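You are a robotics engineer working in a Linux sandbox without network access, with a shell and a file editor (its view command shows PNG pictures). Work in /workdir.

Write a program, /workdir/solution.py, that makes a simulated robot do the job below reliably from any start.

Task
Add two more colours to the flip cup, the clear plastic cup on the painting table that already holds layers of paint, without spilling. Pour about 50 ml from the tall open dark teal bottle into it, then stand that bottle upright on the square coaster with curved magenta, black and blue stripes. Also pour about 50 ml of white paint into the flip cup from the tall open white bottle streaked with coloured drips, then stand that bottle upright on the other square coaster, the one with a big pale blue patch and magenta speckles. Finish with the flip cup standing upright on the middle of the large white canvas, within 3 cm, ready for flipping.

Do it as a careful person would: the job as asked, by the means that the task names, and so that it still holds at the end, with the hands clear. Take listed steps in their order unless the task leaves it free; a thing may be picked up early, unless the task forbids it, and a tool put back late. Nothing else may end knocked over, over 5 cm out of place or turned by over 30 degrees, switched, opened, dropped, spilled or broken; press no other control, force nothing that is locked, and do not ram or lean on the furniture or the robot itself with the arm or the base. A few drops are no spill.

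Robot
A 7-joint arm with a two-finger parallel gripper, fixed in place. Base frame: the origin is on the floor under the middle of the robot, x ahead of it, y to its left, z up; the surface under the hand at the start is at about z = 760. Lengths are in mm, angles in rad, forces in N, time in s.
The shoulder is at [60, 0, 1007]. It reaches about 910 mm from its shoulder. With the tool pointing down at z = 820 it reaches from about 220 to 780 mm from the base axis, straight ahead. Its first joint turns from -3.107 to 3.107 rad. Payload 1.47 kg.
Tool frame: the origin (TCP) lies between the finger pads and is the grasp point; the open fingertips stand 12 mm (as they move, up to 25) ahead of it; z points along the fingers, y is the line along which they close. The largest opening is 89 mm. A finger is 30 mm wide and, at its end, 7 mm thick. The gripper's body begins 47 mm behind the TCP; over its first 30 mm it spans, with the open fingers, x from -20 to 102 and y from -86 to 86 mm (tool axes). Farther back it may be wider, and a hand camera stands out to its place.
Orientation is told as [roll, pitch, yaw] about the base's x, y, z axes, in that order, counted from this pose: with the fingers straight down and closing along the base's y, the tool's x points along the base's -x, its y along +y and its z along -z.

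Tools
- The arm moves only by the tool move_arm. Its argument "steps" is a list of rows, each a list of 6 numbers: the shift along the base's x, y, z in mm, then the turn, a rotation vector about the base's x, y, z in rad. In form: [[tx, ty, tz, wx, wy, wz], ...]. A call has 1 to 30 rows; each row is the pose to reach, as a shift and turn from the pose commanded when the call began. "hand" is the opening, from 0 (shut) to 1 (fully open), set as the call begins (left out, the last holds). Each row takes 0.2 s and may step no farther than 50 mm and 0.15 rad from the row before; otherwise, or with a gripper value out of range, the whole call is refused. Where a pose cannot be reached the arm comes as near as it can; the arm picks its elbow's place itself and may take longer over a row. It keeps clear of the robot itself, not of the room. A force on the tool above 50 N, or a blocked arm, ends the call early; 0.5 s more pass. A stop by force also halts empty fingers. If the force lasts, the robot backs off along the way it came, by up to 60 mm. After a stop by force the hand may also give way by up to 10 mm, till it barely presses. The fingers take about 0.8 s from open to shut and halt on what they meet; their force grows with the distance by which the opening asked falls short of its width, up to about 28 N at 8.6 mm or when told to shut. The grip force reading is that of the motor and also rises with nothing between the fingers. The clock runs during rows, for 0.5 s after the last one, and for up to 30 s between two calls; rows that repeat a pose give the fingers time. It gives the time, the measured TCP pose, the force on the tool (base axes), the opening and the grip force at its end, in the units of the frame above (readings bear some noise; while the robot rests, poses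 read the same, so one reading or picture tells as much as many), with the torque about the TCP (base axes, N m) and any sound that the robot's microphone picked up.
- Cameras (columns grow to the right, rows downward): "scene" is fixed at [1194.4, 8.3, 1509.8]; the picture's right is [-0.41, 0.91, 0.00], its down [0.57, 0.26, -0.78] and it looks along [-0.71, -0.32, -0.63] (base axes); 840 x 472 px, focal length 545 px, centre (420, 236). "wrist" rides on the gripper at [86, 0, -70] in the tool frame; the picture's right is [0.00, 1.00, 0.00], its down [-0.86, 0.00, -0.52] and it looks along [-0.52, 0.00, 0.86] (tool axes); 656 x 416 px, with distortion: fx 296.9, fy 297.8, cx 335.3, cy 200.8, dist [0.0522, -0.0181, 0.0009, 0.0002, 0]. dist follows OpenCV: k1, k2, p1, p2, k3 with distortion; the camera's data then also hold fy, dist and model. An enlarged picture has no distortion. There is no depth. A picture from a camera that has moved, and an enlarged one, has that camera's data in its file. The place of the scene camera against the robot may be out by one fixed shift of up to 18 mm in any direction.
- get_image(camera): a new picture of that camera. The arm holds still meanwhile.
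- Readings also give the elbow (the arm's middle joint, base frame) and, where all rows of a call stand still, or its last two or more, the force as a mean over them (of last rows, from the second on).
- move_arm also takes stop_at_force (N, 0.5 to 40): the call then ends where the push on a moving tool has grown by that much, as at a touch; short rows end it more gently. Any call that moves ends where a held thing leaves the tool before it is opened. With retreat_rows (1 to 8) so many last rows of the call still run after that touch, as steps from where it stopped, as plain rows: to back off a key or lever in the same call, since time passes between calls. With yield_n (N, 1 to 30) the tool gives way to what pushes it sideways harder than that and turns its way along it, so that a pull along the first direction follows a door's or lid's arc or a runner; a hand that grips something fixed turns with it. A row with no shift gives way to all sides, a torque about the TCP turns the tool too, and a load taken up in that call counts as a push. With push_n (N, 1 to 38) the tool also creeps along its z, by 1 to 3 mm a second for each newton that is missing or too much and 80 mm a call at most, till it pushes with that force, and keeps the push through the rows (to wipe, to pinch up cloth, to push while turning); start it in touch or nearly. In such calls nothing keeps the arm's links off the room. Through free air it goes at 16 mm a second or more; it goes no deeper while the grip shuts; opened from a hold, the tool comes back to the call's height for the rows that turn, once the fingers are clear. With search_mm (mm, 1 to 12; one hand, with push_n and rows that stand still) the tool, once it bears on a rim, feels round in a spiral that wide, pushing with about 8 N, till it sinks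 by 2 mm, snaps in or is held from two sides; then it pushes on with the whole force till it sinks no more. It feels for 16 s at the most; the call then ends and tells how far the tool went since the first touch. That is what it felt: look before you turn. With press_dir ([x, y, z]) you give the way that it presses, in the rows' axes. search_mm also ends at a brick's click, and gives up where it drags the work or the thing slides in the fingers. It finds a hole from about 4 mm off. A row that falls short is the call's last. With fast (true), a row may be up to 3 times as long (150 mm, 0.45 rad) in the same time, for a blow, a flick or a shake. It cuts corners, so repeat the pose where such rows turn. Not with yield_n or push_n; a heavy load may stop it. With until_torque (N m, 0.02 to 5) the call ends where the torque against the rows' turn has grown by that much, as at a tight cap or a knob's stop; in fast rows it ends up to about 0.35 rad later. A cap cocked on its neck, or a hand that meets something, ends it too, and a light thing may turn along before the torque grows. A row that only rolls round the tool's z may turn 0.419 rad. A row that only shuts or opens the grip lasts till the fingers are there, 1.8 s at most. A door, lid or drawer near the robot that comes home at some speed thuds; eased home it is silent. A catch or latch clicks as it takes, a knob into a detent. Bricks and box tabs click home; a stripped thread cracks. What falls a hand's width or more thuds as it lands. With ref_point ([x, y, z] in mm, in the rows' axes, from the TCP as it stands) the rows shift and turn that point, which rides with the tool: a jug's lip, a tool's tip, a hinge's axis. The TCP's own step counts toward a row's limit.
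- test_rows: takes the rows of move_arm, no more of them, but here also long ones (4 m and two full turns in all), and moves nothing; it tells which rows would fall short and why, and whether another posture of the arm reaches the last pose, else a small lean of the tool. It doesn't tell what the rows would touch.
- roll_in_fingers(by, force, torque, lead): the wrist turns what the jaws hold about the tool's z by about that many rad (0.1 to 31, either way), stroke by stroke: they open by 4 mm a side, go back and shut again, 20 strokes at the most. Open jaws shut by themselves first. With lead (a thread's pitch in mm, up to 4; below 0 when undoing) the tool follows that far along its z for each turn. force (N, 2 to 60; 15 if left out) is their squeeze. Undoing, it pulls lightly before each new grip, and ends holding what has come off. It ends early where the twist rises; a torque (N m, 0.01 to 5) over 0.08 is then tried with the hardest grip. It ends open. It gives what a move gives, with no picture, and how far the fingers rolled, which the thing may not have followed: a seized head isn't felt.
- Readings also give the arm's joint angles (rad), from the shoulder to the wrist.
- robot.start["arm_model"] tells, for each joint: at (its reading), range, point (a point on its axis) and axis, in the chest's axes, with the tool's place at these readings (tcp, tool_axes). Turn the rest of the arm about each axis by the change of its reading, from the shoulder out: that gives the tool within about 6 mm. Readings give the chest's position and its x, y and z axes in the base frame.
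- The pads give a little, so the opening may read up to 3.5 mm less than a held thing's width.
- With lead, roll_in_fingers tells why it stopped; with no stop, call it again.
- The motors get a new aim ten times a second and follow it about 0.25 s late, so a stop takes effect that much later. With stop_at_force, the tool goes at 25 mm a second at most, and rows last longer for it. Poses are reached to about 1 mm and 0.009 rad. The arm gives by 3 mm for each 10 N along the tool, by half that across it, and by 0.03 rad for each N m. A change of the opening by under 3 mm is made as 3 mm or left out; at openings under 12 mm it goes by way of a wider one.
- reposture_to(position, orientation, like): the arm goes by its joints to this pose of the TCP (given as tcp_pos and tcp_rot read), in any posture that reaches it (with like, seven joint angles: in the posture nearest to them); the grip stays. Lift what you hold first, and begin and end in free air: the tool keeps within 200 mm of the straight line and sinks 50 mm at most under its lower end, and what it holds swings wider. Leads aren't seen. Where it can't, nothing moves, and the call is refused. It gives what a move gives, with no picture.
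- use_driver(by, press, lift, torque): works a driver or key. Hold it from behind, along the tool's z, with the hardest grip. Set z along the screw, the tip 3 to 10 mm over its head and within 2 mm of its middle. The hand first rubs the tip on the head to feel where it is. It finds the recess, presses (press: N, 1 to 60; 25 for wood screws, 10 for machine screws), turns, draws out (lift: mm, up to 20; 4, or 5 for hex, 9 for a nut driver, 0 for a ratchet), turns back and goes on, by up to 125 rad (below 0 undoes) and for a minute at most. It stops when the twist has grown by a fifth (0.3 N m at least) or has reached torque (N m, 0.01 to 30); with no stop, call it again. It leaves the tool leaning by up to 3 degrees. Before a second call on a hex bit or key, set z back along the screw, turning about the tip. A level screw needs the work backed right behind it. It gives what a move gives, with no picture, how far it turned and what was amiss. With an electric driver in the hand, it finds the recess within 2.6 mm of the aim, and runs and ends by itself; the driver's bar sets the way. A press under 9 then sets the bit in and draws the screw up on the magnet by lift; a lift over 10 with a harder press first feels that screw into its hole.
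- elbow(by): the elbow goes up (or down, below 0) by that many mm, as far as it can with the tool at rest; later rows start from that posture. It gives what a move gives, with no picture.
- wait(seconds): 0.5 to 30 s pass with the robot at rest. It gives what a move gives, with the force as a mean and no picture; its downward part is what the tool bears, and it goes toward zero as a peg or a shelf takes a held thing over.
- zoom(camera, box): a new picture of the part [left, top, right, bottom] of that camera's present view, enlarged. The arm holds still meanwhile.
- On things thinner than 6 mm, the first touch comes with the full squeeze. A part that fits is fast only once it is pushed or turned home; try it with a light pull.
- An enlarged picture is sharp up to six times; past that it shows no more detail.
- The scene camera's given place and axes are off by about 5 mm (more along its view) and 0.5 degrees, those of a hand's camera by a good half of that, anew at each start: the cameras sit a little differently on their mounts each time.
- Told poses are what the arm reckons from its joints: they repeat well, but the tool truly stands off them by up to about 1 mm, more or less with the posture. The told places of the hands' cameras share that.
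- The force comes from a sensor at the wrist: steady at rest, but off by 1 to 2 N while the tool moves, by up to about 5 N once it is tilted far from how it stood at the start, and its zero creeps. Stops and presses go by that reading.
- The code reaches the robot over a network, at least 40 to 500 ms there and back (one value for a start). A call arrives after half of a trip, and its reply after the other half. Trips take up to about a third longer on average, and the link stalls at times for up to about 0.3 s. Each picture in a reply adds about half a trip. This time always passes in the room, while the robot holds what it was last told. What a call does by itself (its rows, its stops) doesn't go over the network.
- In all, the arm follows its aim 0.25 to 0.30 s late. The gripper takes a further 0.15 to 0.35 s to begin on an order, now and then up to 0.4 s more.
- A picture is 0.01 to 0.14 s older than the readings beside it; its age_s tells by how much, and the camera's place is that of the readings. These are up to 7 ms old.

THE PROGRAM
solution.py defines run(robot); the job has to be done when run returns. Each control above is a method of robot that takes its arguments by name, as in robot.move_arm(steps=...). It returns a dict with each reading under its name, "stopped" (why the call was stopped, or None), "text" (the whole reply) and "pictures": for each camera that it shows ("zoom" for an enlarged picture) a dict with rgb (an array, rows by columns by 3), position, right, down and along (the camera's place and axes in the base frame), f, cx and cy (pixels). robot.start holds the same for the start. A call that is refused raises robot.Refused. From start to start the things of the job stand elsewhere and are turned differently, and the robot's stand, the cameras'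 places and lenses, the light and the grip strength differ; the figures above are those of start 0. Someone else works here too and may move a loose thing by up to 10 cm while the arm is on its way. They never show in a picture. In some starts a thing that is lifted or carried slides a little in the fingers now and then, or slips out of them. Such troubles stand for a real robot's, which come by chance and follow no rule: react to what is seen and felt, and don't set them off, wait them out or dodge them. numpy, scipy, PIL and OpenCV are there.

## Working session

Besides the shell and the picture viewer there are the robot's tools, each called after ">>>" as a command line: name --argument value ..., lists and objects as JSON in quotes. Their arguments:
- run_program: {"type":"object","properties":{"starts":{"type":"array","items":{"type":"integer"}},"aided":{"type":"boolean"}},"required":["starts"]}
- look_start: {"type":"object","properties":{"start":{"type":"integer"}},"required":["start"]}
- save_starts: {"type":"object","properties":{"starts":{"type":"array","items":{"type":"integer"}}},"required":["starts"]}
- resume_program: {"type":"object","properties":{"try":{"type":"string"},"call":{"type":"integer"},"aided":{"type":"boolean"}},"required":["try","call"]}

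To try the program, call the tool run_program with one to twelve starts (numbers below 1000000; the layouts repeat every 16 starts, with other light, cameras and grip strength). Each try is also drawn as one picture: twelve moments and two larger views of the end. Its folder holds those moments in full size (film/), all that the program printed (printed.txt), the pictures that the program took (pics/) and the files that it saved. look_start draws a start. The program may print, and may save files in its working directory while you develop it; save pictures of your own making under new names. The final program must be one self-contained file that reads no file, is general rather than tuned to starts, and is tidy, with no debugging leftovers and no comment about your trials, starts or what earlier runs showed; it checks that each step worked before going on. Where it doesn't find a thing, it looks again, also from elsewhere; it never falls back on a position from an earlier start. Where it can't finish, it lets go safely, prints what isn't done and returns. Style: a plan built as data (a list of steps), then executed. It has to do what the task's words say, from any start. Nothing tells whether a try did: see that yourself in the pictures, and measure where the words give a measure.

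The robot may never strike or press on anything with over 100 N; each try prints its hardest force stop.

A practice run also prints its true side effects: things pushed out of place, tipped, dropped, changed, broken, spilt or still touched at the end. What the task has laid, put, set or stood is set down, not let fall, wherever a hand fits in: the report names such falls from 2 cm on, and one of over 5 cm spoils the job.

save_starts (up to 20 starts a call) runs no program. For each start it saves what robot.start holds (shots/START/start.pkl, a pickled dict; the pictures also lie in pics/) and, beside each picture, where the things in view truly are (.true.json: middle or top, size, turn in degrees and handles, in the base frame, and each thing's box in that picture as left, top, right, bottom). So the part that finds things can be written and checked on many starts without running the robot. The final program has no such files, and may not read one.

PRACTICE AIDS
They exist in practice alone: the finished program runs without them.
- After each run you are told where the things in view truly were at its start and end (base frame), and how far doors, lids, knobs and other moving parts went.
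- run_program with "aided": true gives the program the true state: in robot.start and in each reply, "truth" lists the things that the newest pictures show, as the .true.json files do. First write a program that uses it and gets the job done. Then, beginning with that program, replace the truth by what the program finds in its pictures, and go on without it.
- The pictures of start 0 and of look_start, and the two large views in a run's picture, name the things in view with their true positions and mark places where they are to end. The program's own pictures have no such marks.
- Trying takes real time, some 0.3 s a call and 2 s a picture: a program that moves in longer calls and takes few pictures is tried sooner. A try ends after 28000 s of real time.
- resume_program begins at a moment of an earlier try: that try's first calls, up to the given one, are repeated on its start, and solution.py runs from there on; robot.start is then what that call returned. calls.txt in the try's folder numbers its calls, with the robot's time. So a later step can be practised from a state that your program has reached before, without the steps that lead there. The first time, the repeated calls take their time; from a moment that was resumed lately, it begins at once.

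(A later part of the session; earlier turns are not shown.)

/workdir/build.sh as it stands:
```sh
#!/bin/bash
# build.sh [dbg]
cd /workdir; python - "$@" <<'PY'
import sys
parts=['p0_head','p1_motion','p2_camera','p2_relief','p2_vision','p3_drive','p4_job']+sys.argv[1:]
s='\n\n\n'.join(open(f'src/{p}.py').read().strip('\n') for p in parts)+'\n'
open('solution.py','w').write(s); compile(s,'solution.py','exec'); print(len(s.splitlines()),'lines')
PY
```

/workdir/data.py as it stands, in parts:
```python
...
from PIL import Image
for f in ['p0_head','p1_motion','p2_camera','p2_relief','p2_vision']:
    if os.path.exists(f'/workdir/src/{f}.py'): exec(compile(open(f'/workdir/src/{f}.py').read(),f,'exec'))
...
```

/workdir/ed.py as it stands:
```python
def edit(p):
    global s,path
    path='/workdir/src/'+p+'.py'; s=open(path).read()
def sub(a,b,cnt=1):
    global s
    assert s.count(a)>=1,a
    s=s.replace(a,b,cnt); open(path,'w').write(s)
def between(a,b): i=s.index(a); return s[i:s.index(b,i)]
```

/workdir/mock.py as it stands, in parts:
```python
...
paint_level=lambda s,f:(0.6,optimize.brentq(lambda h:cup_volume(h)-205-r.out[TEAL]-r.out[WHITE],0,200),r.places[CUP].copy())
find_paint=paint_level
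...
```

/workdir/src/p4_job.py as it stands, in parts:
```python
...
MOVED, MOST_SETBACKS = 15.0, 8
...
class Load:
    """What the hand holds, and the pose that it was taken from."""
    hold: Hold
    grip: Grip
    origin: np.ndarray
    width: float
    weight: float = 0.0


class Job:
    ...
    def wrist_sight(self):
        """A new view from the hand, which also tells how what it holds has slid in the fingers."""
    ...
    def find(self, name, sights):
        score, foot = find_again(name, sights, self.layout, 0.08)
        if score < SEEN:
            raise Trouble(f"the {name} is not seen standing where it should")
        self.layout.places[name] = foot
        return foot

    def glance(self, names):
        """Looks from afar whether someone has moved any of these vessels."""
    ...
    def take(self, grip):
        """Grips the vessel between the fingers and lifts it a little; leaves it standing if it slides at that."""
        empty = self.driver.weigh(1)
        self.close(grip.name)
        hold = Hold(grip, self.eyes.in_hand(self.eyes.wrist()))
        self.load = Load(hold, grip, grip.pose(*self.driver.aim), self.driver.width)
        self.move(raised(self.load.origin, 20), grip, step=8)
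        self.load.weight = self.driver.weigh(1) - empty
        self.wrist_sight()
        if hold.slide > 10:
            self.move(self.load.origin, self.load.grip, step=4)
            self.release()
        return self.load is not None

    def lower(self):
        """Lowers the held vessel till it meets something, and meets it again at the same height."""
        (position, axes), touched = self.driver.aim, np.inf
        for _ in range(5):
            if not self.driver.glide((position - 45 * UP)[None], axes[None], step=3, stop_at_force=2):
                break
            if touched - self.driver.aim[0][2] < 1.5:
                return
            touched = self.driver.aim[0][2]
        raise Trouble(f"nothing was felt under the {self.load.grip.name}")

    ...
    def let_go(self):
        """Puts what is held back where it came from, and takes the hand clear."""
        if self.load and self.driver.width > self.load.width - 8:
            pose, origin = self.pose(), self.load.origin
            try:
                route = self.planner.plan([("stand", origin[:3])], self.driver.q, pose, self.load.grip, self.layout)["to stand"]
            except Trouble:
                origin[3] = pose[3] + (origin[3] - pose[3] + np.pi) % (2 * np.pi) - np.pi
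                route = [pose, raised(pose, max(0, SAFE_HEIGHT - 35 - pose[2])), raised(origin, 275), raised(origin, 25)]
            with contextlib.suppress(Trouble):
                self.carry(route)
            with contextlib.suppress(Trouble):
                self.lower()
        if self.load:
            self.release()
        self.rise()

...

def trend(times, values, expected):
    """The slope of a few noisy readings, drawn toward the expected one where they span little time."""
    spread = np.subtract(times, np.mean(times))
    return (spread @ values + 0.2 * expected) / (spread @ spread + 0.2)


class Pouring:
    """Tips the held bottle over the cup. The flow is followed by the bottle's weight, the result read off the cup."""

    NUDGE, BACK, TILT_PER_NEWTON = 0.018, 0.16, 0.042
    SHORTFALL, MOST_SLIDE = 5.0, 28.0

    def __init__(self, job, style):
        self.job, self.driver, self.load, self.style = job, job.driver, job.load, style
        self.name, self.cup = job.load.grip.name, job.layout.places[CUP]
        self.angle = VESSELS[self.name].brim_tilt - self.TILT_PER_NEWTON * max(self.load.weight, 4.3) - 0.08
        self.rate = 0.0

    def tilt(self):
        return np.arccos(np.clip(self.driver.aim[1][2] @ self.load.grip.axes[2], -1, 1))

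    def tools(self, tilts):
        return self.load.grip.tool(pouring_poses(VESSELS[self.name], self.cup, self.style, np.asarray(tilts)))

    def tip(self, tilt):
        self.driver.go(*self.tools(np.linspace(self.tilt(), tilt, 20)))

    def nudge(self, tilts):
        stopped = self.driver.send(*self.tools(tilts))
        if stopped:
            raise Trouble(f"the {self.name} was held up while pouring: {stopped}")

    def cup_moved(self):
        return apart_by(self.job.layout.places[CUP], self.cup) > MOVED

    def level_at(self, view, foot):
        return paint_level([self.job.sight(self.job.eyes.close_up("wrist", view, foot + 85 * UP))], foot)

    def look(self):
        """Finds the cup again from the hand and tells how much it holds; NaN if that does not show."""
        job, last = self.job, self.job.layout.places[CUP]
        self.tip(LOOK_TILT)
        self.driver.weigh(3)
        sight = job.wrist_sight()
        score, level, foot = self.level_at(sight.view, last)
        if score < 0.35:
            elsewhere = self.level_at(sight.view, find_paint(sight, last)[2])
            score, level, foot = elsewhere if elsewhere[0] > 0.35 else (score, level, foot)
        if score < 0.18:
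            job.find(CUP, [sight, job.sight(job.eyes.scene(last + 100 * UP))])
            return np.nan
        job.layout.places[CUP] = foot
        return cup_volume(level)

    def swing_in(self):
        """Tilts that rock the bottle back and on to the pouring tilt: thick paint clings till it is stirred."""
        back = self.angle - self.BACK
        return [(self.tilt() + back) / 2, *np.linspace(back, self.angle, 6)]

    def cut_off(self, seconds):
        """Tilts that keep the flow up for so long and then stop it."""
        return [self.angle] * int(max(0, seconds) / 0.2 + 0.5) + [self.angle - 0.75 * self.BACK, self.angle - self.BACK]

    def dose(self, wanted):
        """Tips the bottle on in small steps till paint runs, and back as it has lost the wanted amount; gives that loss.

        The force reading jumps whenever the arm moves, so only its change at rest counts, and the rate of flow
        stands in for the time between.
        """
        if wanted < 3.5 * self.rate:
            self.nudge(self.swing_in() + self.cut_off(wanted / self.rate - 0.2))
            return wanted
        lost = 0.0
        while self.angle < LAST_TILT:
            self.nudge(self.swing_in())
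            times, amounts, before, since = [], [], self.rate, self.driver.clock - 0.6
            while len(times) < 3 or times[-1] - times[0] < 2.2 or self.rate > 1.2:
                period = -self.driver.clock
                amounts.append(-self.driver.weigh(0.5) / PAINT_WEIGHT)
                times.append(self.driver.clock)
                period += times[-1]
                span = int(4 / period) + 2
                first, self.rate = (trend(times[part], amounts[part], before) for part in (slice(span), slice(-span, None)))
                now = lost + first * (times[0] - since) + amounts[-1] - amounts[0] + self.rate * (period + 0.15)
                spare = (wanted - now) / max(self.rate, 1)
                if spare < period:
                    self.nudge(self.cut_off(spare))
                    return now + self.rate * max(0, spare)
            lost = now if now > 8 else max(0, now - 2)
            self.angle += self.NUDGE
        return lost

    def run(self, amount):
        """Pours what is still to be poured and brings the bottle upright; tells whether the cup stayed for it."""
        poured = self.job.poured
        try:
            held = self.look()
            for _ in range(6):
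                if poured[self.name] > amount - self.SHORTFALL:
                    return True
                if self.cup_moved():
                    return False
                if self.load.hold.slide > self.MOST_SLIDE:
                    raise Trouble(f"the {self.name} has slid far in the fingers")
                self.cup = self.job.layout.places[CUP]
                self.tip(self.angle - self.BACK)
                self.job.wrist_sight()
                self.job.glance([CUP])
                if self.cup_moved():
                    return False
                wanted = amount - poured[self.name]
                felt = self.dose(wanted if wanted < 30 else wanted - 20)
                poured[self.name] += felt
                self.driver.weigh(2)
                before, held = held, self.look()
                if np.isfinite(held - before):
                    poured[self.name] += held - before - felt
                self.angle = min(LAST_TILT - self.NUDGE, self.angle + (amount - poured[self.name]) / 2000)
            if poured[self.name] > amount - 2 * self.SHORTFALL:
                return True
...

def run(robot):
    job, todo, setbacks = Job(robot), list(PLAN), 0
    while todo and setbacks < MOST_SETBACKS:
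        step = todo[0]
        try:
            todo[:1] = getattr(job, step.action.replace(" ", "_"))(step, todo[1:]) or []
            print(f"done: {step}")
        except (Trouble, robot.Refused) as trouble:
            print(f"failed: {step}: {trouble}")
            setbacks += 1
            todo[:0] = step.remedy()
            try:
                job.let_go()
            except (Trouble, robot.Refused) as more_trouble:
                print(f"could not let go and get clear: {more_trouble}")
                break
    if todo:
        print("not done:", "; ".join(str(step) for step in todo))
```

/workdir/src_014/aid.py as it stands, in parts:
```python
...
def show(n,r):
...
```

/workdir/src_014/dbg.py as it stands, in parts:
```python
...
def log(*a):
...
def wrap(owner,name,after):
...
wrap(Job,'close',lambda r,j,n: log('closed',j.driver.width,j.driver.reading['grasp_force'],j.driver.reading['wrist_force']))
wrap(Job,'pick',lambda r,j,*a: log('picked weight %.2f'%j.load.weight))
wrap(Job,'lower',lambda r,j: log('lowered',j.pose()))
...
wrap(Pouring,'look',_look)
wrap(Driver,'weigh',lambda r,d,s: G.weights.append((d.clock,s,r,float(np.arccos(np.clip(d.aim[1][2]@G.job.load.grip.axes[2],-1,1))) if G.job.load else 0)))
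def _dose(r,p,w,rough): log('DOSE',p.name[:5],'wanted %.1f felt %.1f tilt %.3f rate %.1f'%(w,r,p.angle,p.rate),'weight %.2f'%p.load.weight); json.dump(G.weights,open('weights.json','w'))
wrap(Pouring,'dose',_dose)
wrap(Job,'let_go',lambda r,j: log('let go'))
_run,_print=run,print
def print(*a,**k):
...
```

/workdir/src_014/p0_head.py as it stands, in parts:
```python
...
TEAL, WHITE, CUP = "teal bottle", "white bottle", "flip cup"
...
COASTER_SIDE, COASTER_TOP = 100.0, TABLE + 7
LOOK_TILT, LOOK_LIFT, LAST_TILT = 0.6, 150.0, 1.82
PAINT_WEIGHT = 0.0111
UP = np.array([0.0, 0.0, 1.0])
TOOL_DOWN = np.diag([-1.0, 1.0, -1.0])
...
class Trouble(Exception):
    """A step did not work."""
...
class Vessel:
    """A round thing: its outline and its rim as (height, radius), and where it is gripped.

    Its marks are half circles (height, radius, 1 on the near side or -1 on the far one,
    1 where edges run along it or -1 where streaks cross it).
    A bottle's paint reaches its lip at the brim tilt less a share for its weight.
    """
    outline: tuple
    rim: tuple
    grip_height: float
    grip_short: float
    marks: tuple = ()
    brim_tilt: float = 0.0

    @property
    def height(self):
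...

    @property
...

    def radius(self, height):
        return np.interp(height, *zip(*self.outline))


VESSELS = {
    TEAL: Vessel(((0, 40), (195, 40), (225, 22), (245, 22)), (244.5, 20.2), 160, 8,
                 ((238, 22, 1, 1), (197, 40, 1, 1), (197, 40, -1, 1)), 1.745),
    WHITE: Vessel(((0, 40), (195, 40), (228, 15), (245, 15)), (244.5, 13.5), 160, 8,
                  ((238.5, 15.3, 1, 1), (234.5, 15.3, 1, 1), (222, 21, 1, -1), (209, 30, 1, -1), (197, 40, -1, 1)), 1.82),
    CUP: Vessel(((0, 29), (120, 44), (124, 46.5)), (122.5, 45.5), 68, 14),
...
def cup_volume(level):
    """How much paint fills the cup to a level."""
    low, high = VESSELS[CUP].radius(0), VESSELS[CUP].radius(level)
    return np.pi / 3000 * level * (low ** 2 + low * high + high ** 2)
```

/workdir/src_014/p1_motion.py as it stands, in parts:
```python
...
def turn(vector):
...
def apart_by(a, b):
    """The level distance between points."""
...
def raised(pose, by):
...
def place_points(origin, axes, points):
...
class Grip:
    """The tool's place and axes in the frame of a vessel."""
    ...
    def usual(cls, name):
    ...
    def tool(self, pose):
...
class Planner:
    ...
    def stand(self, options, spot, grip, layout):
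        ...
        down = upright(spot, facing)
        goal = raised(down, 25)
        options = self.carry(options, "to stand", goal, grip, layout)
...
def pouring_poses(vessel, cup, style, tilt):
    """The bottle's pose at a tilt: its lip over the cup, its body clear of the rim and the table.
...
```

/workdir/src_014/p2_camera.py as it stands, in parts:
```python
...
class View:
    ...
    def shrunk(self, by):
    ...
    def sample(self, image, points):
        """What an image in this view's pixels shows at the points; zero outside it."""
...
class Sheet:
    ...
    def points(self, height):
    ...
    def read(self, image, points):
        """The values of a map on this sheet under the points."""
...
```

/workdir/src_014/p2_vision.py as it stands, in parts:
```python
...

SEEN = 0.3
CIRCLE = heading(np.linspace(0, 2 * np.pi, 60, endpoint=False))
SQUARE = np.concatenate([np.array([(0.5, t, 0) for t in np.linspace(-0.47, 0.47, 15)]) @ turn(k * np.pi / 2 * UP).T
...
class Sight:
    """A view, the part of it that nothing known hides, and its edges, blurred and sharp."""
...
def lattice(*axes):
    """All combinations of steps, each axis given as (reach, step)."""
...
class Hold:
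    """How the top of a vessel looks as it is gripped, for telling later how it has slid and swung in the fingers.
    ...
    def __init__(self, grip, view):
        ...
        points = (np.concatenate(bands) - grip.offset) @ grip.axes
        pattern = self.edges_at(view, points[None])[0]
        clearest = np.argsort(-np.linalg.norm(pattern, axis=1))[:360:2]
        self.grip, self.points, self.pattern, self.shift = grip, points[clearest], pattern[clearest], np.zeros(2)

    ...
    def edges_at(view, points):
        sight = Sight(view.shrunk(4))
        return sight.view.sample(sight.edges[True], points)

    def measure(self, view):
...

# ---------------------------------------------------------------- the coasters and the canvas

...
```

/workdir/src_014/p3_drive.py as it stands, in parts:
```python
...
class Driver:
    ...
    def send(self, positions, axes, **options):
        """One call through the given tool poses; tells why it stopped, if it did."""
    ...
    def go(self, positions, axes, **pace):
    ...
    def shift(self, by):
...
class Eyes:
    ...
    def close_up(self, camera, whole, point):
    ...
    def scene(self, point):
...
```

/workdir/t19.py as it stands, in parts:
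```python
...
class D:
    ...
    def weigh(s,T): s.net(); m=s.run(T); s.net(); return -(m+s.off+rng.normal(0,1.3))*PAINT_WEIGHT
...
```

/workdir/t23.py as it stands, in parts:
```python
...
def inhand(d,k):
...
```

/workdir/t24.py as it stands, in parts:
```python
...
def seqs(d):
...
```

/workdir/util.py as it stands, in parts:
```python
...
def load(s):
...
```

```bash
cd /workdir; python - <<'E'
exec(open('ed.py').read())
edit('p4_job')
old=between('def trend(times','def run(robot):')
sub(old,'''class Pouring:
    """Tips the held bottle over the cup in short doses, and reads off the cup what each of them gave.

    The flow in ml/s grows with the square of the tilt past the brim tilt, at which the paint reaches the lip.
    """

    FLOW, ML_PER_RAD, BACK = 1400.0, 2000.0, 0.16
    SLOWEST, LONGEST, LARGEST = 2.5, 4.6, 24.0
    SHORTFALL, MOST_SLIDE = 4.0, 28.0

    def __init__(self, job, style):
        self.job, self.driver, self.load, self.style = job, job.driver, job.load, style
        self.name, self.cup = job.load.grip.name, job.layout.places[CUP]
        self.held_at_first = np.nan

    def tilt(self):
        return np.arccos(np.clip(self.driver.aim[1][2] @ self.load.grip.axes[2], -1, 1))

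    def tools(self, tilts):
        return self.load.grip.tool(pouring_poses(VESSELS[self.name], self.cup, self.style, np.asarray(tilts)))

    def tip(self, tilt):
        self.driver.go(*self.tools(np.linspace(self.tilt(), tilt, 20)))

    def past_brim(self, rate):
        return np.sqrt(max(0, rate) / self.FLOW)

    def cup_moved(self):
        return apart_by(self.job.layout.places[CUP], self.cup) > MOVED

    def level_at(self, view, foot):
        return paint_level([self.job.sight(self.job.eyes.close_up("wrist", view, foot + 85 * UP))], foot)

    def look(self):
        """Finds the cup again from the hand and tells how much it holds; NaN if that does not show."""
        job, last, found = self.job, self.job.layout.places[CUP], []
        for tilt in (LOOK_TILT, LOOK_TILT + 0.15, LOOK_TILT - 0.15):
            self.tip(tilt)
            self.driver.weigh(3)
            sight = job.wrist_sight()
            found.append(self.level_at(sight.view, last))
            if found[-1][0] < PAINT_SEEN:
                elsewhere = self.level_at(sight.view, find_paint(sight, last)[2])
                found += [elsewhere] if elsewhere[0] >= PAINT_SEEN else []
            if found[-1][0] >= PAINT_SEEN:
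                break
        score, level, foot = max(found, key=lambda each: each[0])
        if score < PAINT_SEEN / 2:
            job.find(CUP, [sight, job.sight(job.eyes.scene(last + 100 * UP))])
            return np.nan
        job.layout.places[CUP] = foot
        return cup_volume(level)

    def tally(self, expected):
        """Counts what the cup has gained, or what it should have if its level does not show; tells how much that is."""
        held, before = self.look(), self.job.poured[self.name]
        if np.isnan(self.held_at_first):
            self.held_at_first = held - before - expected
        gained = expected if np.isnan(held) else held - self.held_at_first - before
        self.job.poured[self.name] += gained
        return gained

    def line_up(self, tilt):
        """Tips the bottle over the cup; tells whether the cup is still there."""
        if self.load.hold.slide > self.MOST_SLIDE:
            raise Trouble(f"the {self.name} has slid far in the fingers")
        if not self.cup_moved():
            self.cup = self.job.layout.places[CUP]
            self.tip(tilt)
            self.job.wrist_sight()
            self.job.glance([CUP])
        return not self.cup_moved()

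    def dose(self, tilt, seconds):
        """Swings the bottle on to a tilt for so long and back; a wide swing, since thick paint clings till it is stirred."""
        shares = [0.7, 0.4, 0.15] + [0] * round(seconds / 0.2) + [0.7, 1]
        stopped = self.driver.send(*self.tools(tilt - self.BACK * np.array(shares)))
        if stopped:
            raise Trouble(f"the {self.name} was held up while pouring: {stopped}")
        self.driver.weigh(2)

    def run(self, amount):
        """Pours what is still to be poured and brings the bottle upright; tells whether the cup stayed for it."""
        try:
            self.tally(0.0)
            for doses in itertools.count():
                poured = max(0, self.job.poured[self.name])
                wanted = amount - poured
                if wanted < self.SHORTFALL:
                    return True
                aim = min(wanted, 0.6 * wanted + self.SHORTFALL, self.SLOWEST * self.LONGEST + poured, self.LARGEST)
                seconds = min(self.LONGEST, aim / self.SLOWEST)
                tilt = self.load.brim_tilt + self.past_brim(aim / seconds) + aim / 2 / self.ML_PER_RAD
                if tilt > LAST_TILT or doses > 9:
                    raise Trouble(f"only {poured:.0f} ml came out of the {self.name}")
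                if not self.line_up(tilt - self.BACK):
                    return False
                self.dose(tilt, seconds)
                gained = self.tally(aim)
                lag = self.past_brim(aim / seconds) - self.past_brim(gained / seconds)
                self.load.brim_tilt += gained / self.ML_PER_RAD + lag * seconds / self.LONGEST
        finally:
            self.tip(0.0)


''')
sub('''    weight: float = 0.0
''','''    brim_tilt: float = 0.0
''')
sub('''    """What the hand holds, and the pose that it was taken from."""''','''    """What the hand holds, the pose that it was taken from, and the tilt at which its paint would reach the lip."""''')
sub('''        self.load.weight = self.driver.weigh(1) - empty
''','''        self.load.brim_tilt = VESSELS[grip.name].brim_tilt(self.driver.weigh(1) - empty)
''')
sub('''        if score < SEEN:
            raise Trouble(f"the {name} is not seen standing''','''        if score < SEEN - 0.1 * (apart_by(foot, self.layout.places[name]) < 5):
            raise Trouble(f"the {name} is not seen standing''')
sub('position - 45 * UP','position - 60 * UP')
sub('raised(origin, 25)]','raised(origin, HOVER)]')
edit('p1_motion')
sub('goal = raised(down, 25)','goal = raised(down, HOVER)')
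edit('p0_head')
sub('''LAST_TILT = 0.6, 150.0, 1.82
PAINT_WEIGHT = 0.0111
''','''LAST_TILT = 0.6, 150.0, 1.82
HOVER = 35.0
''')
sub('''    A bottle's paint reaches its lip at the brim tilt less a share for its weight.
''','')
sub('''    brim_tilt: float = 0.0
''','''    usual_brim_tilt: float = 0.0
''')
sub('''        return np.interp(height, *zip(*self.outline))
''','''        return np.interp(height, *zip(*self.outline))

    def brim_tilt(self, weight):
        """About the tilt at which the paint reaches the lip of a bottle of that weight."""
        return self.usual_brim_tilt - 0.045 * (np.clip(weight, 4.0, 5.8) - 4.5)
''')
sub('(197, 40, -1, 1)), 1.745)','(197, 40, -1, 1)), 1.5)')
sub('(197, 40, -1, 1)), 1.82)','(197, 40, -1, 1)), 1.56)')
sub('''    """How much paint fills the cup to a level."""
    low, high = VESSELS[CUP].radius(0), VESSELS[CUP].radius(level)''','''    """How much paint fills the cup, inside its wall, to a level."""
    low, high = VESSELS[CUP].radius([0, level]) - 1''')
edit('p2_vision')
sub('SEEN = 0.3\n','SEEN, PAINT_SEEN = 0.3, 0.35\n')
old=between('        self.grip, self.points, self.pattern, self.shift =','# ---------------------------------------------------------------- the coasters')
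sub('''        pattern = self.edges_at(view, points[None])[0]
''','''        sight = Sight(view.shrunk(4))
        pattern = sight.view.sample(sight.edges[True], points[None])[0]
''')
sub(old,'''        self.grip, self.points, self.pattern = grip, points[clearest], pattern[clearest]
        self.lever, self.shift = height - grip.offset[2], np.zeros(3)

    @property
    def slide(self):
        return -self.shift[0]

    def motions(self, shifts):
        """The moves and turns in the tool's frame for shifts given as (up, ahead, swing between the pads)."""
        swings = turn(shifts[:, 2:] * (0, 1, 0))
        return (swings @ (shifts[:, :2] @ self.grip.axes[[2, 0]])[..., None])[..., 0], swings

    def measure(self, view):
        """The grip as it now is; a change counts only if it fits clearly better than none."""
        sight, best = Sight(view.shrunk(4)), self.shift - (15, 0, 0)
        for edges, steps in zip(sight.edges, (((18, 1.5), (30, 1.5), (0.4, 0.08)), ((2, 0.5), (2, 0.5), (0.08, 0.01)))):
            changes = lattice(*steps)
            changes[:, 1] += self.lever * changes[:, 2]
            tries = best + changes
            found = sight.view.sample(edges, place_points(*self.motions(tries), self.points))
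            scores = (found * self.pattern).sum((1, 2)) / (self.pattern ** 2).sum()
            best = tries[(scores - np.abs(tries - self.shift) @ (0.008, 0.012, 0.4)).argmax()]
        (move,), (swing,) = self.motions(best[None])
        self.shift, axes = best, self.grip.axes @ swing.T
        return Grip(self.grip.name, self.grip.offset - axes @ move, axes)


''')
edit('dbg')
sub("wrap(Job,'pick',lambda r,j,*a: log('picked weight %.2f'%j.load.weight))","wrap(Vessel,'brim_tilt',lambda r,v,w: log('picked weight %.2f brim %.3f'%(w,r)))")
sub(between('def _dose(',"wrap(Job,'let_go'"),'''wrap(Pouring,'dose',lambda r,p,t,s: log('DOSE',p.name[:5],'tilt %.3f for %.1f brim %.3f'%(t,s,p.load.brim_tilt)))
wrap(Pouring,'tally',lambda r,p,e: e and log('GAIN %.1f expected %.1f total %.1f'%(r,e,p.job.poured[p.name])))
''')
sub(between("wrap(Driver,'weigh'","wrap(Pouring,'dose'"),'')
E
grep -n "PAINT_WEIGHT\|weigh(" src/p*.py; cat mock.py; cat > t26.py <<'E'
exec(open('t23.py').read().split("if __name__")[0])
exec('import re,sys\n'+open('t24.py').read().split("def seqs")[1].split("if __name__")[0].join(['def seqs','']))
for d in sys.argv[1:]:
    for name,k0,ks,low in seqs(d):
        g=Grip.usual(name); H=Hold(g,inhand(d,k0)); out=[]; t=time.process_time()
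        for k,r in ks:
            H.measure(inhand(d,k)); out.append('%.0f/%.0f/%.2f'%tuple(H.shift))
        print(d[-2:],name[:5],*out,'| old',ks[-1][1][:16],'%.1fs'%((time.process_time()-t)/len(ks)))
E
python t26.py runs/014_*
```

```text
src/p3_drive.py:79:    def weigh(self, seconds):
src/p4_job.py:181:        empty = self.driver.weigh(1)
src/p4_job.py:186:        self.load.brim_tilt = VESSELS[grip.name].brim_tilt(self.driver.weigh(1) - empty)
src/p4_job.py:356:            self.driver.weigh(3)
src/p4_job.py:397:        self.driver.weigh(2)
import sys,os,pickle,glob,time
os.makedirs('/tmp/mock',exist_ok=True)
src=open('/workdir/solution.py').read(); exec(compile(src,'solution.py','exec'))
d=sys.argv[1]; st=pickle.load(open('/workdir/'+d+'/state.pkl','rb')); n=int(d.split('start')[1])%16
start=pickle.load(open(f'/workdir/shots/{n}/start.pkl','rb')); os.chdir('/tmp/mock'); open('log.txt','w')
rng=np.random.default_rng(0)
class R:
    class Refused(Exception): pass
    def __init__(s):
        s.start=start; s.arm=Arm(start); s.q=np.array(start['joint angles']); s.p=np.array(start['tcp_pos']); s.a=Rotation.from_euler('xyz',start['tcp_rot']).as_matrix()@TOOL_DOWN
        s.mount=View.of(start['pictures']['wrist']).within(s.p,s.a); s.clock=0; s.w=89; s.places=dict(st[4]); s.held=None; s.out={TEAL:0,WHITE:0,CUP:0}
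    def tick(s,T):
        s.clock+=T
        if s.held in (TEAL,WHITE):
            t=np.arccos((s.a@Grip.usual(s.held).axes.T)[2,2])
            for _ in range(10): s.out[s.held]+=0.013*max(0,1500*(t-(1.55 if s.held==TEAL else 1.65))-s.out[s.held])**1.5*T/10
    def rd(s,stopped=None):
        f=[0,0,-(4.5-s.out[s.held]*PAINT_WEIGHT) if s.held else 0]
        return {'clock':s.clock,'tcp_pos':list(s.p),'tcp_rot':list(Rotation.from_matrix(s.a@TOOL_DOWN).as_euler('xyz')),'joint angles':list(s.q),'gripper_width':s.w,'grasp_force':12 if s.held else 0,'stopped':stopped,'mean force':f,'wrist_force':f}
    def move_arm(s,steps,hand=None,stop_at_force=None):
        steps=np.array(steps); assert 1<=len(steps)<=30; dd=np.diff(np.vstack([np.zeros(6),steps]),axis=0); assert np.linalg.norm(dd[:,:3],axis=1).max()<=50 and np.linalg.norm(dd[:,3:],axis=1).max()<=0.15,dd
        if hand is not None:
            if hand<0.85 and not s.held: s.held=min(s.places,key=lambda n:apart_by(s.places[n],s.p)); s.w=75
            elif hand>0.95:
                if s.held: s.places[s.held]=Grip.usual(s.held).pose(s.p,s.a)[:3]
                s.held=None; s.w=89
        p,a=s.p,s.a; s.tick(0.3)
        for r in steps:
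            s.p,s.a=p+r[:3],turn(r[3:])@a; q,ok=s.arm.follow(s.q[None],s.p[None],s.a[None],4); s.q=q[0]; s.tick(0.2)
            if not ok[0]: print('unreached',s.p)
            if stop_at_force:
                foot=Grip.usual(s.held).pose(s.p,s.a)[:3]; top=max([TABLE]+[v['pose'][2] for v in st[5].values() if apart_by(v['pose'],foot)<50])
                if foot[2]<top: s.p=s.p+(top-foot[2])*UP; return s.rd('force')
        s.tick(0.8); return s.rd()
    def reposture_to(s,position,orientation,like): s.q=np.array(like); s.p=np.array(position); s.a=Rotation.from_euler('xyz',orientation).as_matrix()@TOOL_DOWN; s.tick(3); return s.rd()
    def wait(s,seconds): s.tick(seconds+0.6); return s.rd()
    def pic(s,c):
        p=dict(start['pictures'][c])
        if c=='wrist': ax=s.a@s.mount.axes; p.update(position=s.p+s.a@s.mount.position,right=ax[:,0],down=ax[:,1],along=ax[:,2])
        return p
    def get_image(s,camera): return {'pictures':{camera:s.pic(camera)}}
    def zoom(s,camera,box): return {'pictures':{'zoom':s.pic(camera)}}
r=R()
def cal(s,v): s.errors,s.past_fingers=st[0],st[1]; return v
Eyes.calibrate=cal
Survey=lambda *a:None
def learn(j,_):
    j.layout=Layout(Clutter(st[2],st[3]),dict(r.places)); j.planner.aloft.known=j.layout; j.clearings=np.array([[400,y,760.] for y in range(-300,300,30)])
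    for n,v in st[5].items(): o=object.__new__(Canvas if n==CANVAS else Coaster); vars(o).update(v); j.stands[n]=o
    return []
Job.learn=learn
find_again=lambda name,s,l,m:(0.6,r.places[name].copy())
paint_level=lambda s,f:(0.6,optimize.brentq(lambda h:cup_volume(h)-205-r.out[TEAL]-r.out[WHITE],0,200),r.places[CUP].copy())
find_paint=paint_level
if 'G' in globals(): wrap(globals(),'paint_level',lambda r,*a: setattr(G,'level',r))
if len(sys.argv)>2: exec(sys.argv[2])
run(r); print(r.out,r.places,r.clock)
56 teal  0/0/0.00 0/0/0.00 0/0/0.00 0/0/0.00 0/-0/0.00 -2/-1/0.01 -2/-1/0.01 -5/-2/0.01 -5/-2/0.01 -5/-2/0.01 | old [-4.8   0.04] w  0.7s
56 white 0/0/0.00 0/0/0.00 -1/0/-0.01 -2/0/-0.01 -1/0/-0.01 -2/0/-0.01 -1/0/-0.01 -1/0/-0.01 -4/0/-0.03 -4/0/-0.03 | old [-2.4  -0.02] w  0.5s
56 flip  -0/0/0.00 -0/0/0.00 -0/2/0.03 -1/2/0.03 | old [-0.   -0.01] w  0.4s
57 flip  -0/0/0.00 -0/0/0.00 0/1/0.01 -0/3/0.02 | old [-0.6  -0.01] w  0.5s
57 teal  0/0/0.00 -0/0/0.00 -0/0/0.00 -0/0/0.00 -0/0/0.00 -0/0/0.00 -0/0/0.00 -2/0/0.00 -2/0/0.00 -2/0/0.00 -2/-0/-0.02 -3/-0/-0.02 | old [-2.4  -0.02] w  0.4s
57 white 0/0/0.00 0/0/0.00 0/0/0.00 -0/0/0.00 -3/0/0.02 -5/-1/0.07 -8/-1/0.10 -11/-1/0.10 -20/-1/0.08 -20/-1/0.08 | old [-12.    0.1] w  0.4s
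57 flip  0/0/0.00 0/0/0.00 -4/-0/-0.01 -4/0/-0.01 | old [-3.   -0.02] w  0.3s
58 teal  0/0/0.00 0/0/0.00 0/0/0.00 0/0/0.00 0/0/0.00 0/0/0.00 0/0/0.00 0/-0/-0.01 0/-0/-0.01 0/-0/-0.01 | old [-0.   -0.01] w  0.4s
58 white 0/0/0.00 0/0/0.00 -2/-0/-0.02 -0/-0/-0.01 -2/-0/-0.02 -1/-0/-0.05 -1/-1/-0.02 0/-1/-0.01 -0/-0/-0.01 -0/-0/-0.01 | old [-0.6  -0.01] w  0.4s
58 flip  -0/0/0.00 -0/0/0.00 0/0/0.00 0/1/0.02 | old [0.6 0. ] w 72.4 0.5s
59 flip  -0/0/0.00 -0/0/0.00 -1/0/0.00 0/1/0.00 | old [-0.6  -0.03] w  0.3s
59 teal  -16/1/-0.04 | old [-15.6   -0.05]  0.3s
59 teal  -15/0/0.00 | old [-15.    -0.01]  0.3s
59 teal  0/0/0.00 0/0/0.00 0/0/0.00 0/0/-0.01 0/0/-0.01 0/0/-0.01 -0/0/-0.01 -2/0/0.00 -2/0/0.00 -2/0/0.00 | old [-2.4  0. ] w 77 0.4s
59 white 0/0/0.00 0/0/0.00 0/0/0.00 -0/-0/-0.01 -0/0/-0.01 -0/0/-0.01 0/0/-0.01 0/1/0.00 | old [ 0.6  -0.01] w  0.3s
59 flip  -1/1/0.02 -1/1/0.02 -5/6/-0.23 -6/6/-0.24 | old [-6.6  -0.12] w  0.3s
60 teal  0/0/0.00 0/0/0.00 0/-0/0.00 0/0/0.00 1/-0/0.00 0/0/0.00 1/-0/0.00 0/-0/0.00 0/-1/-0.01 0/-1/-0.01 | old [-0.   -0.01] w  0.4s
60 white 0/0/0.00 0/0/0.00 0/0/0.00 0/0/0.00 -0/0/0.00 0/0/0.01 0/0/0.01 0/0/0.01 0/0/0.01 -0/1/0.00 0/1/0.01 0/1/0.01 | old [-0.  0.] w 79.7 0.4s
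60 flip  0/0/0.00 0/0/0.00 2/2/0.03 2/2/0.03 | old [0.6 0. ] w 75.2 0.5s
61 flip  -0/1/0.02 -0/1/0.02 -0/1/0.02 -1/1/0.03 | old [-0.  0.] w 72.9 0.4s
61 teal  0/0/0.00 0/0/0.00 0/-0/-0.01 0/-0/-0.01 0/-0/-0.01 0/-0/-0.01 0/-0/-0.01 0/-0/-0.01 | old [-0.   -0.01] w  0.3s
61 white 0/0/0.00 0/0/0.00 -1/0/-0.01 0/0/0.00 -0/1/0.00 0/1/0.01 -0/1/0.00 0/1/0.00 0/1/0.00 -0/1/0.00 | old [-0.6  -0.01] w  0.3s
61 flip  0/0/0.00 0/0/0.00 -1/0/0.00 0/1/0.01 | old [-0.   -0.02] w  0.3s
62 teal  0/0/0.00 0/0/0.00 0/0/0.00 0/0/0.01 0/0/0.03 0/0/0.03 -0/0/0.03 -0/0/0.03 | old [-0.    0.03] w  0.4s
62 white 0/0/0.00 0/0/0.00 0/0/0.00 0/0/0.03 0/-0/0.04 0/-0/0.04 0/-0/0.04 0/-0/0.04 | old [0.6  0.04] w 79 0.4s
62 flip  0/0/0.00 0/0/0.00 0/0/0.00 0/0/0.00 | old [-0.  0.] w 73.7 0.3s
63 teal  0/0/0.00 0/0/0.00 0/0/0.00 0/1/0.00 0/0/0.00 0/0/0.00 0/0/0.00 0/0/0.00 0/0/0.00 0/0/0.00 | old [-0.6  0. ] w 79 0.4s
63 white 0/0/0.00 0/0/0.00 0/0/0.00 0/0/0.00 0/0/0.00 0/0/0.00 0/0/0.00 0/0/0.00 0/0/0.00 0/0/0.00 | old [0.6 0. ] w 78.5 0.4s
63 flip  0/1/0.01 0/1/0.01 0/1/0.00 0/1/0.00 | old [ 0.6  -0.02] w  0.5s
```

```bash
cd /workdir; awk '/pick white/,/stand white/' runs/014_start57/log.txt | cut -c1-150 | grep -v find; grep -h -B3 lowered runs/014_start59/log.txt | tail -5;  sed -i 's/-(4.5-s.out\[s.held\]\*PAINT_WEIGHT)/-4.5/; s/0.013\*max(0,1500\*(t-(1.55 if s.held==TEAL else 1.65))-s.out\[s.held\])\*\*1.5/1400*max(0,t-(1.52 if s.held==TEAL else 1.55)-s.out[s.held]\/2000)**2/' mock.py; ./build.sh dbg; time python mock.py runs/013_start50 "Coaster.follow=lambda s,x:None;Canvas.follow=lambda s,x:None;Hold.measure=lambda s,v:s.grip"; grep -E "DOSE|GAIN|##" /tmp/mock/log.txt
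```

```text
 402.6 p091 ## done: pick white bottle
 402.6 p092 hold [-0.  0.] w 76.7
 402.6 p094 plan ['pour', 'stand'] white cost 8.0 e1500 5s [  2.07  -1.48 275.   110.  ]
 422.7 p095 hold [-0.  0.] w 76.7
 422.7 p096 LEVEL white 255.8 score 0.69 cup [270.17 745.54 760.  ]
 426.9 p097 hold [-0.6  0. ] w 76.7
 464.6 p098 DOSE white wanted 50.0 felt 34.7 tilt 1.611 rate 2.9 weight 4.59
 471.7 p099 hold [-3.6   0.02] w 76.7
 471.7 p100 LEVEL white 290.2 score 0.64 cup [270.27 745.44 760.  ]
 476.1 p101 hold [-6.6   0.06] w 76.7
 491.1 p102 DOSE white wanted 15.6 felt 15.6 tilt 1.635 rate 2.8 weight 4.59
 498.2 p103 hold [-8.4   0.11] w 76.7
 498.2 p104 LEVEL white 306.1 score 0.72 cup [270.27 745.19 760.  ]
 502.0 p104 ## done: pour 50 ml from white bottle -> flip cup
 502.0 p105 hold [-8.4   0.11] w 76.7
 502.0 p108 follow speckl [ 98. 678. 767.] err [ 1.8 -1.6] 2s 0.96 [0. 1. 0.] 0.96 [0. 1. 0.]
 502.0 p108 plan ['stand'] white cost 1.5 e1500 2s 
 512.0 p109 hold [-11.4    0.11] w 76.7
 512.0 p110 follow speckl [ 98. 678. 767.] err [ 1.8 -1.6] 2s 0.53 [1.   6.   0.06] 0.55 [-20.    35.     0.24]
 516.4 p111 hold [-12.    0.1] w 76.7
 516.4 p112 follow speckl [ 98. 678. 767.] err [ 1.8 -1.6] 2s 0.50 [1.   6.   0.06] 0.55 [-20.    29.     0.12]
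 523.2 p112 stopped stopped in row 11: the force on the tool changed by as much as was ask [103.7, 672.7, 942.1] [0.3, -0.2, -1.5] 76.7
 524.4 p112 stopped stopped in row 3: the force on the tool changed by as much as was aske [103.6, 672.8, 942.1] [0.3, -0.1, -1.4] 76.7
 524.4 p112 lowered [ 97.7  677.21 770.07   2.44   0.     0.  ]
 526.8 p112 TRUTH MOVED white paint bottle [94.0, 681.0, 891.0] [90.0, 685.0, 889.0] 0
 530.8 p115 follow speckl [ 98. 678. 767.] err [ 1.8 -1.6] 3s 0.43 [-1.   -1.    0.02] 0.50 [ 60.   -72.     0.04]
 530.8 p115 ## done: stand white bottle -> speckled coaster
--
 792.5 p143 follow canvas [598. 505. 829.] err [-1.9  5.4] 2s 0.76 [ 2. -4.  0.] 0.76 [ 2. -4.  0.]
 799.6 p143 stopped stopped in row 7: the force on the tool changed by as much as was aske [597.8, 491.7, 918.1] [-0.1, 0.2, -2.7] 73.6
 801.1 p143 stopped stopped in row 3: the force on the tool changed by as much as was aske [597.8, 491.7, 918.1] [0.1, 0.3, -2.8] 73.6
 801.1 p143 lowered [598.24 505.41 843.45   1.52   0.     0.  ]
1823 lines
poured {'teal ': 50, 'white': 50} clock 433.9999999999933
{'teal bottle': np.float64(50.099870423825344), 'white bottle': np.float64(50.21535241884403), 'flip cup': 0} {'teal bottle': array([ 83.62, 529.26, 767.  ]), 'white bottle': array([151.87, 828.01, 767.  ]), 'flip cup': array([595.24, 498.97, 837.6 ])} 433.9999999999933
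  87.7 p024 ## done: survey
  87.7 p024 ## done: make room
 117.4 p033 ## done: pick teal bottle
 142.2 p040 DOSE teal  tilt 1.545 for 4.6 brim 1.500
 149.5 p042 GAIN 3.8 expected 11.5 total 3.8
 162.7 p044 DOSE teal  tilt 1.572 for 4.6 brim 1.520
 170.2 p046 GAIN 14.3 expected 15.3 total 18.1
 183.4 p048 DOSE teal  tilt 1.594 for 4.6 brim 1.529
 190.9 p050 GAIN 23.1 expected 23.1 total 41.1
 203.1 p052 DOSE teal  tilt 1.585 for 3.5 brim 1.540
 210.6 p054 GAIN 9.0 expected 8.9 total 50.1
 213.9 p054 ## done: pour 50 ml from teal bottle -> flip cup
 233.1 p065 ## done: stand teal bottle -> striped coaster
 268.7 p074 ## done: pick white bottle
 293.3 p081 DOSE white tilt 1.605 for 4.6 brim 1.560
 300.8 p083 GAIN 16.8 expected 11.5 total 16.8
 314.0 p085 DOSE white tilt 1.626 for 4.6 brim 1.560
 321.5 p087 GAIN 24.8 expected 23.9 total 41.7
 333.5 p089 DOSE white tilt 1.615 for 3.3 brim 1.571
 341.0 p091 GAIN 8.5 expected 8.3 total 50.2
 344.3 p091 ## done: pour 50 ml from white bottle -> flip cup
 363.7 p102 ## done: stand white bottle -> speckled coaster
 396.2 p112 ## done: pick flip cup
 415.8 p123 ## done: stand flip cup -> canvas
 423.8 p126 ## done: inspect teal bottle -> striped coaster
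 428.9 p129 ## done: inspect white bottle -> speckled coaster
 434.0 p132 ## done: inspect flip cup -> canvas
 434.0 p132 ## {'teal bottle': np.float64(50.099870423825344), 'white bottle': np.float64(50.21535241884403), 'flip cup': 0} {'teal bottle': array([ 83.62, 529.26, 767.  ]), 'white bottle': array([151.87, 828.01, 767.  ]), 'flip cup': array([595.24, 498.97, 837.6 ])} 433.9999999999933/workdir/mock.py:15: RuntimeWarning: invalid value encountered in arccos
  t=np.arccos((s.a@Grip.usual(s.held).axes.T)[2,2])

real	1m30.334s
user	1m28.954s
sys	0m1.556s
```

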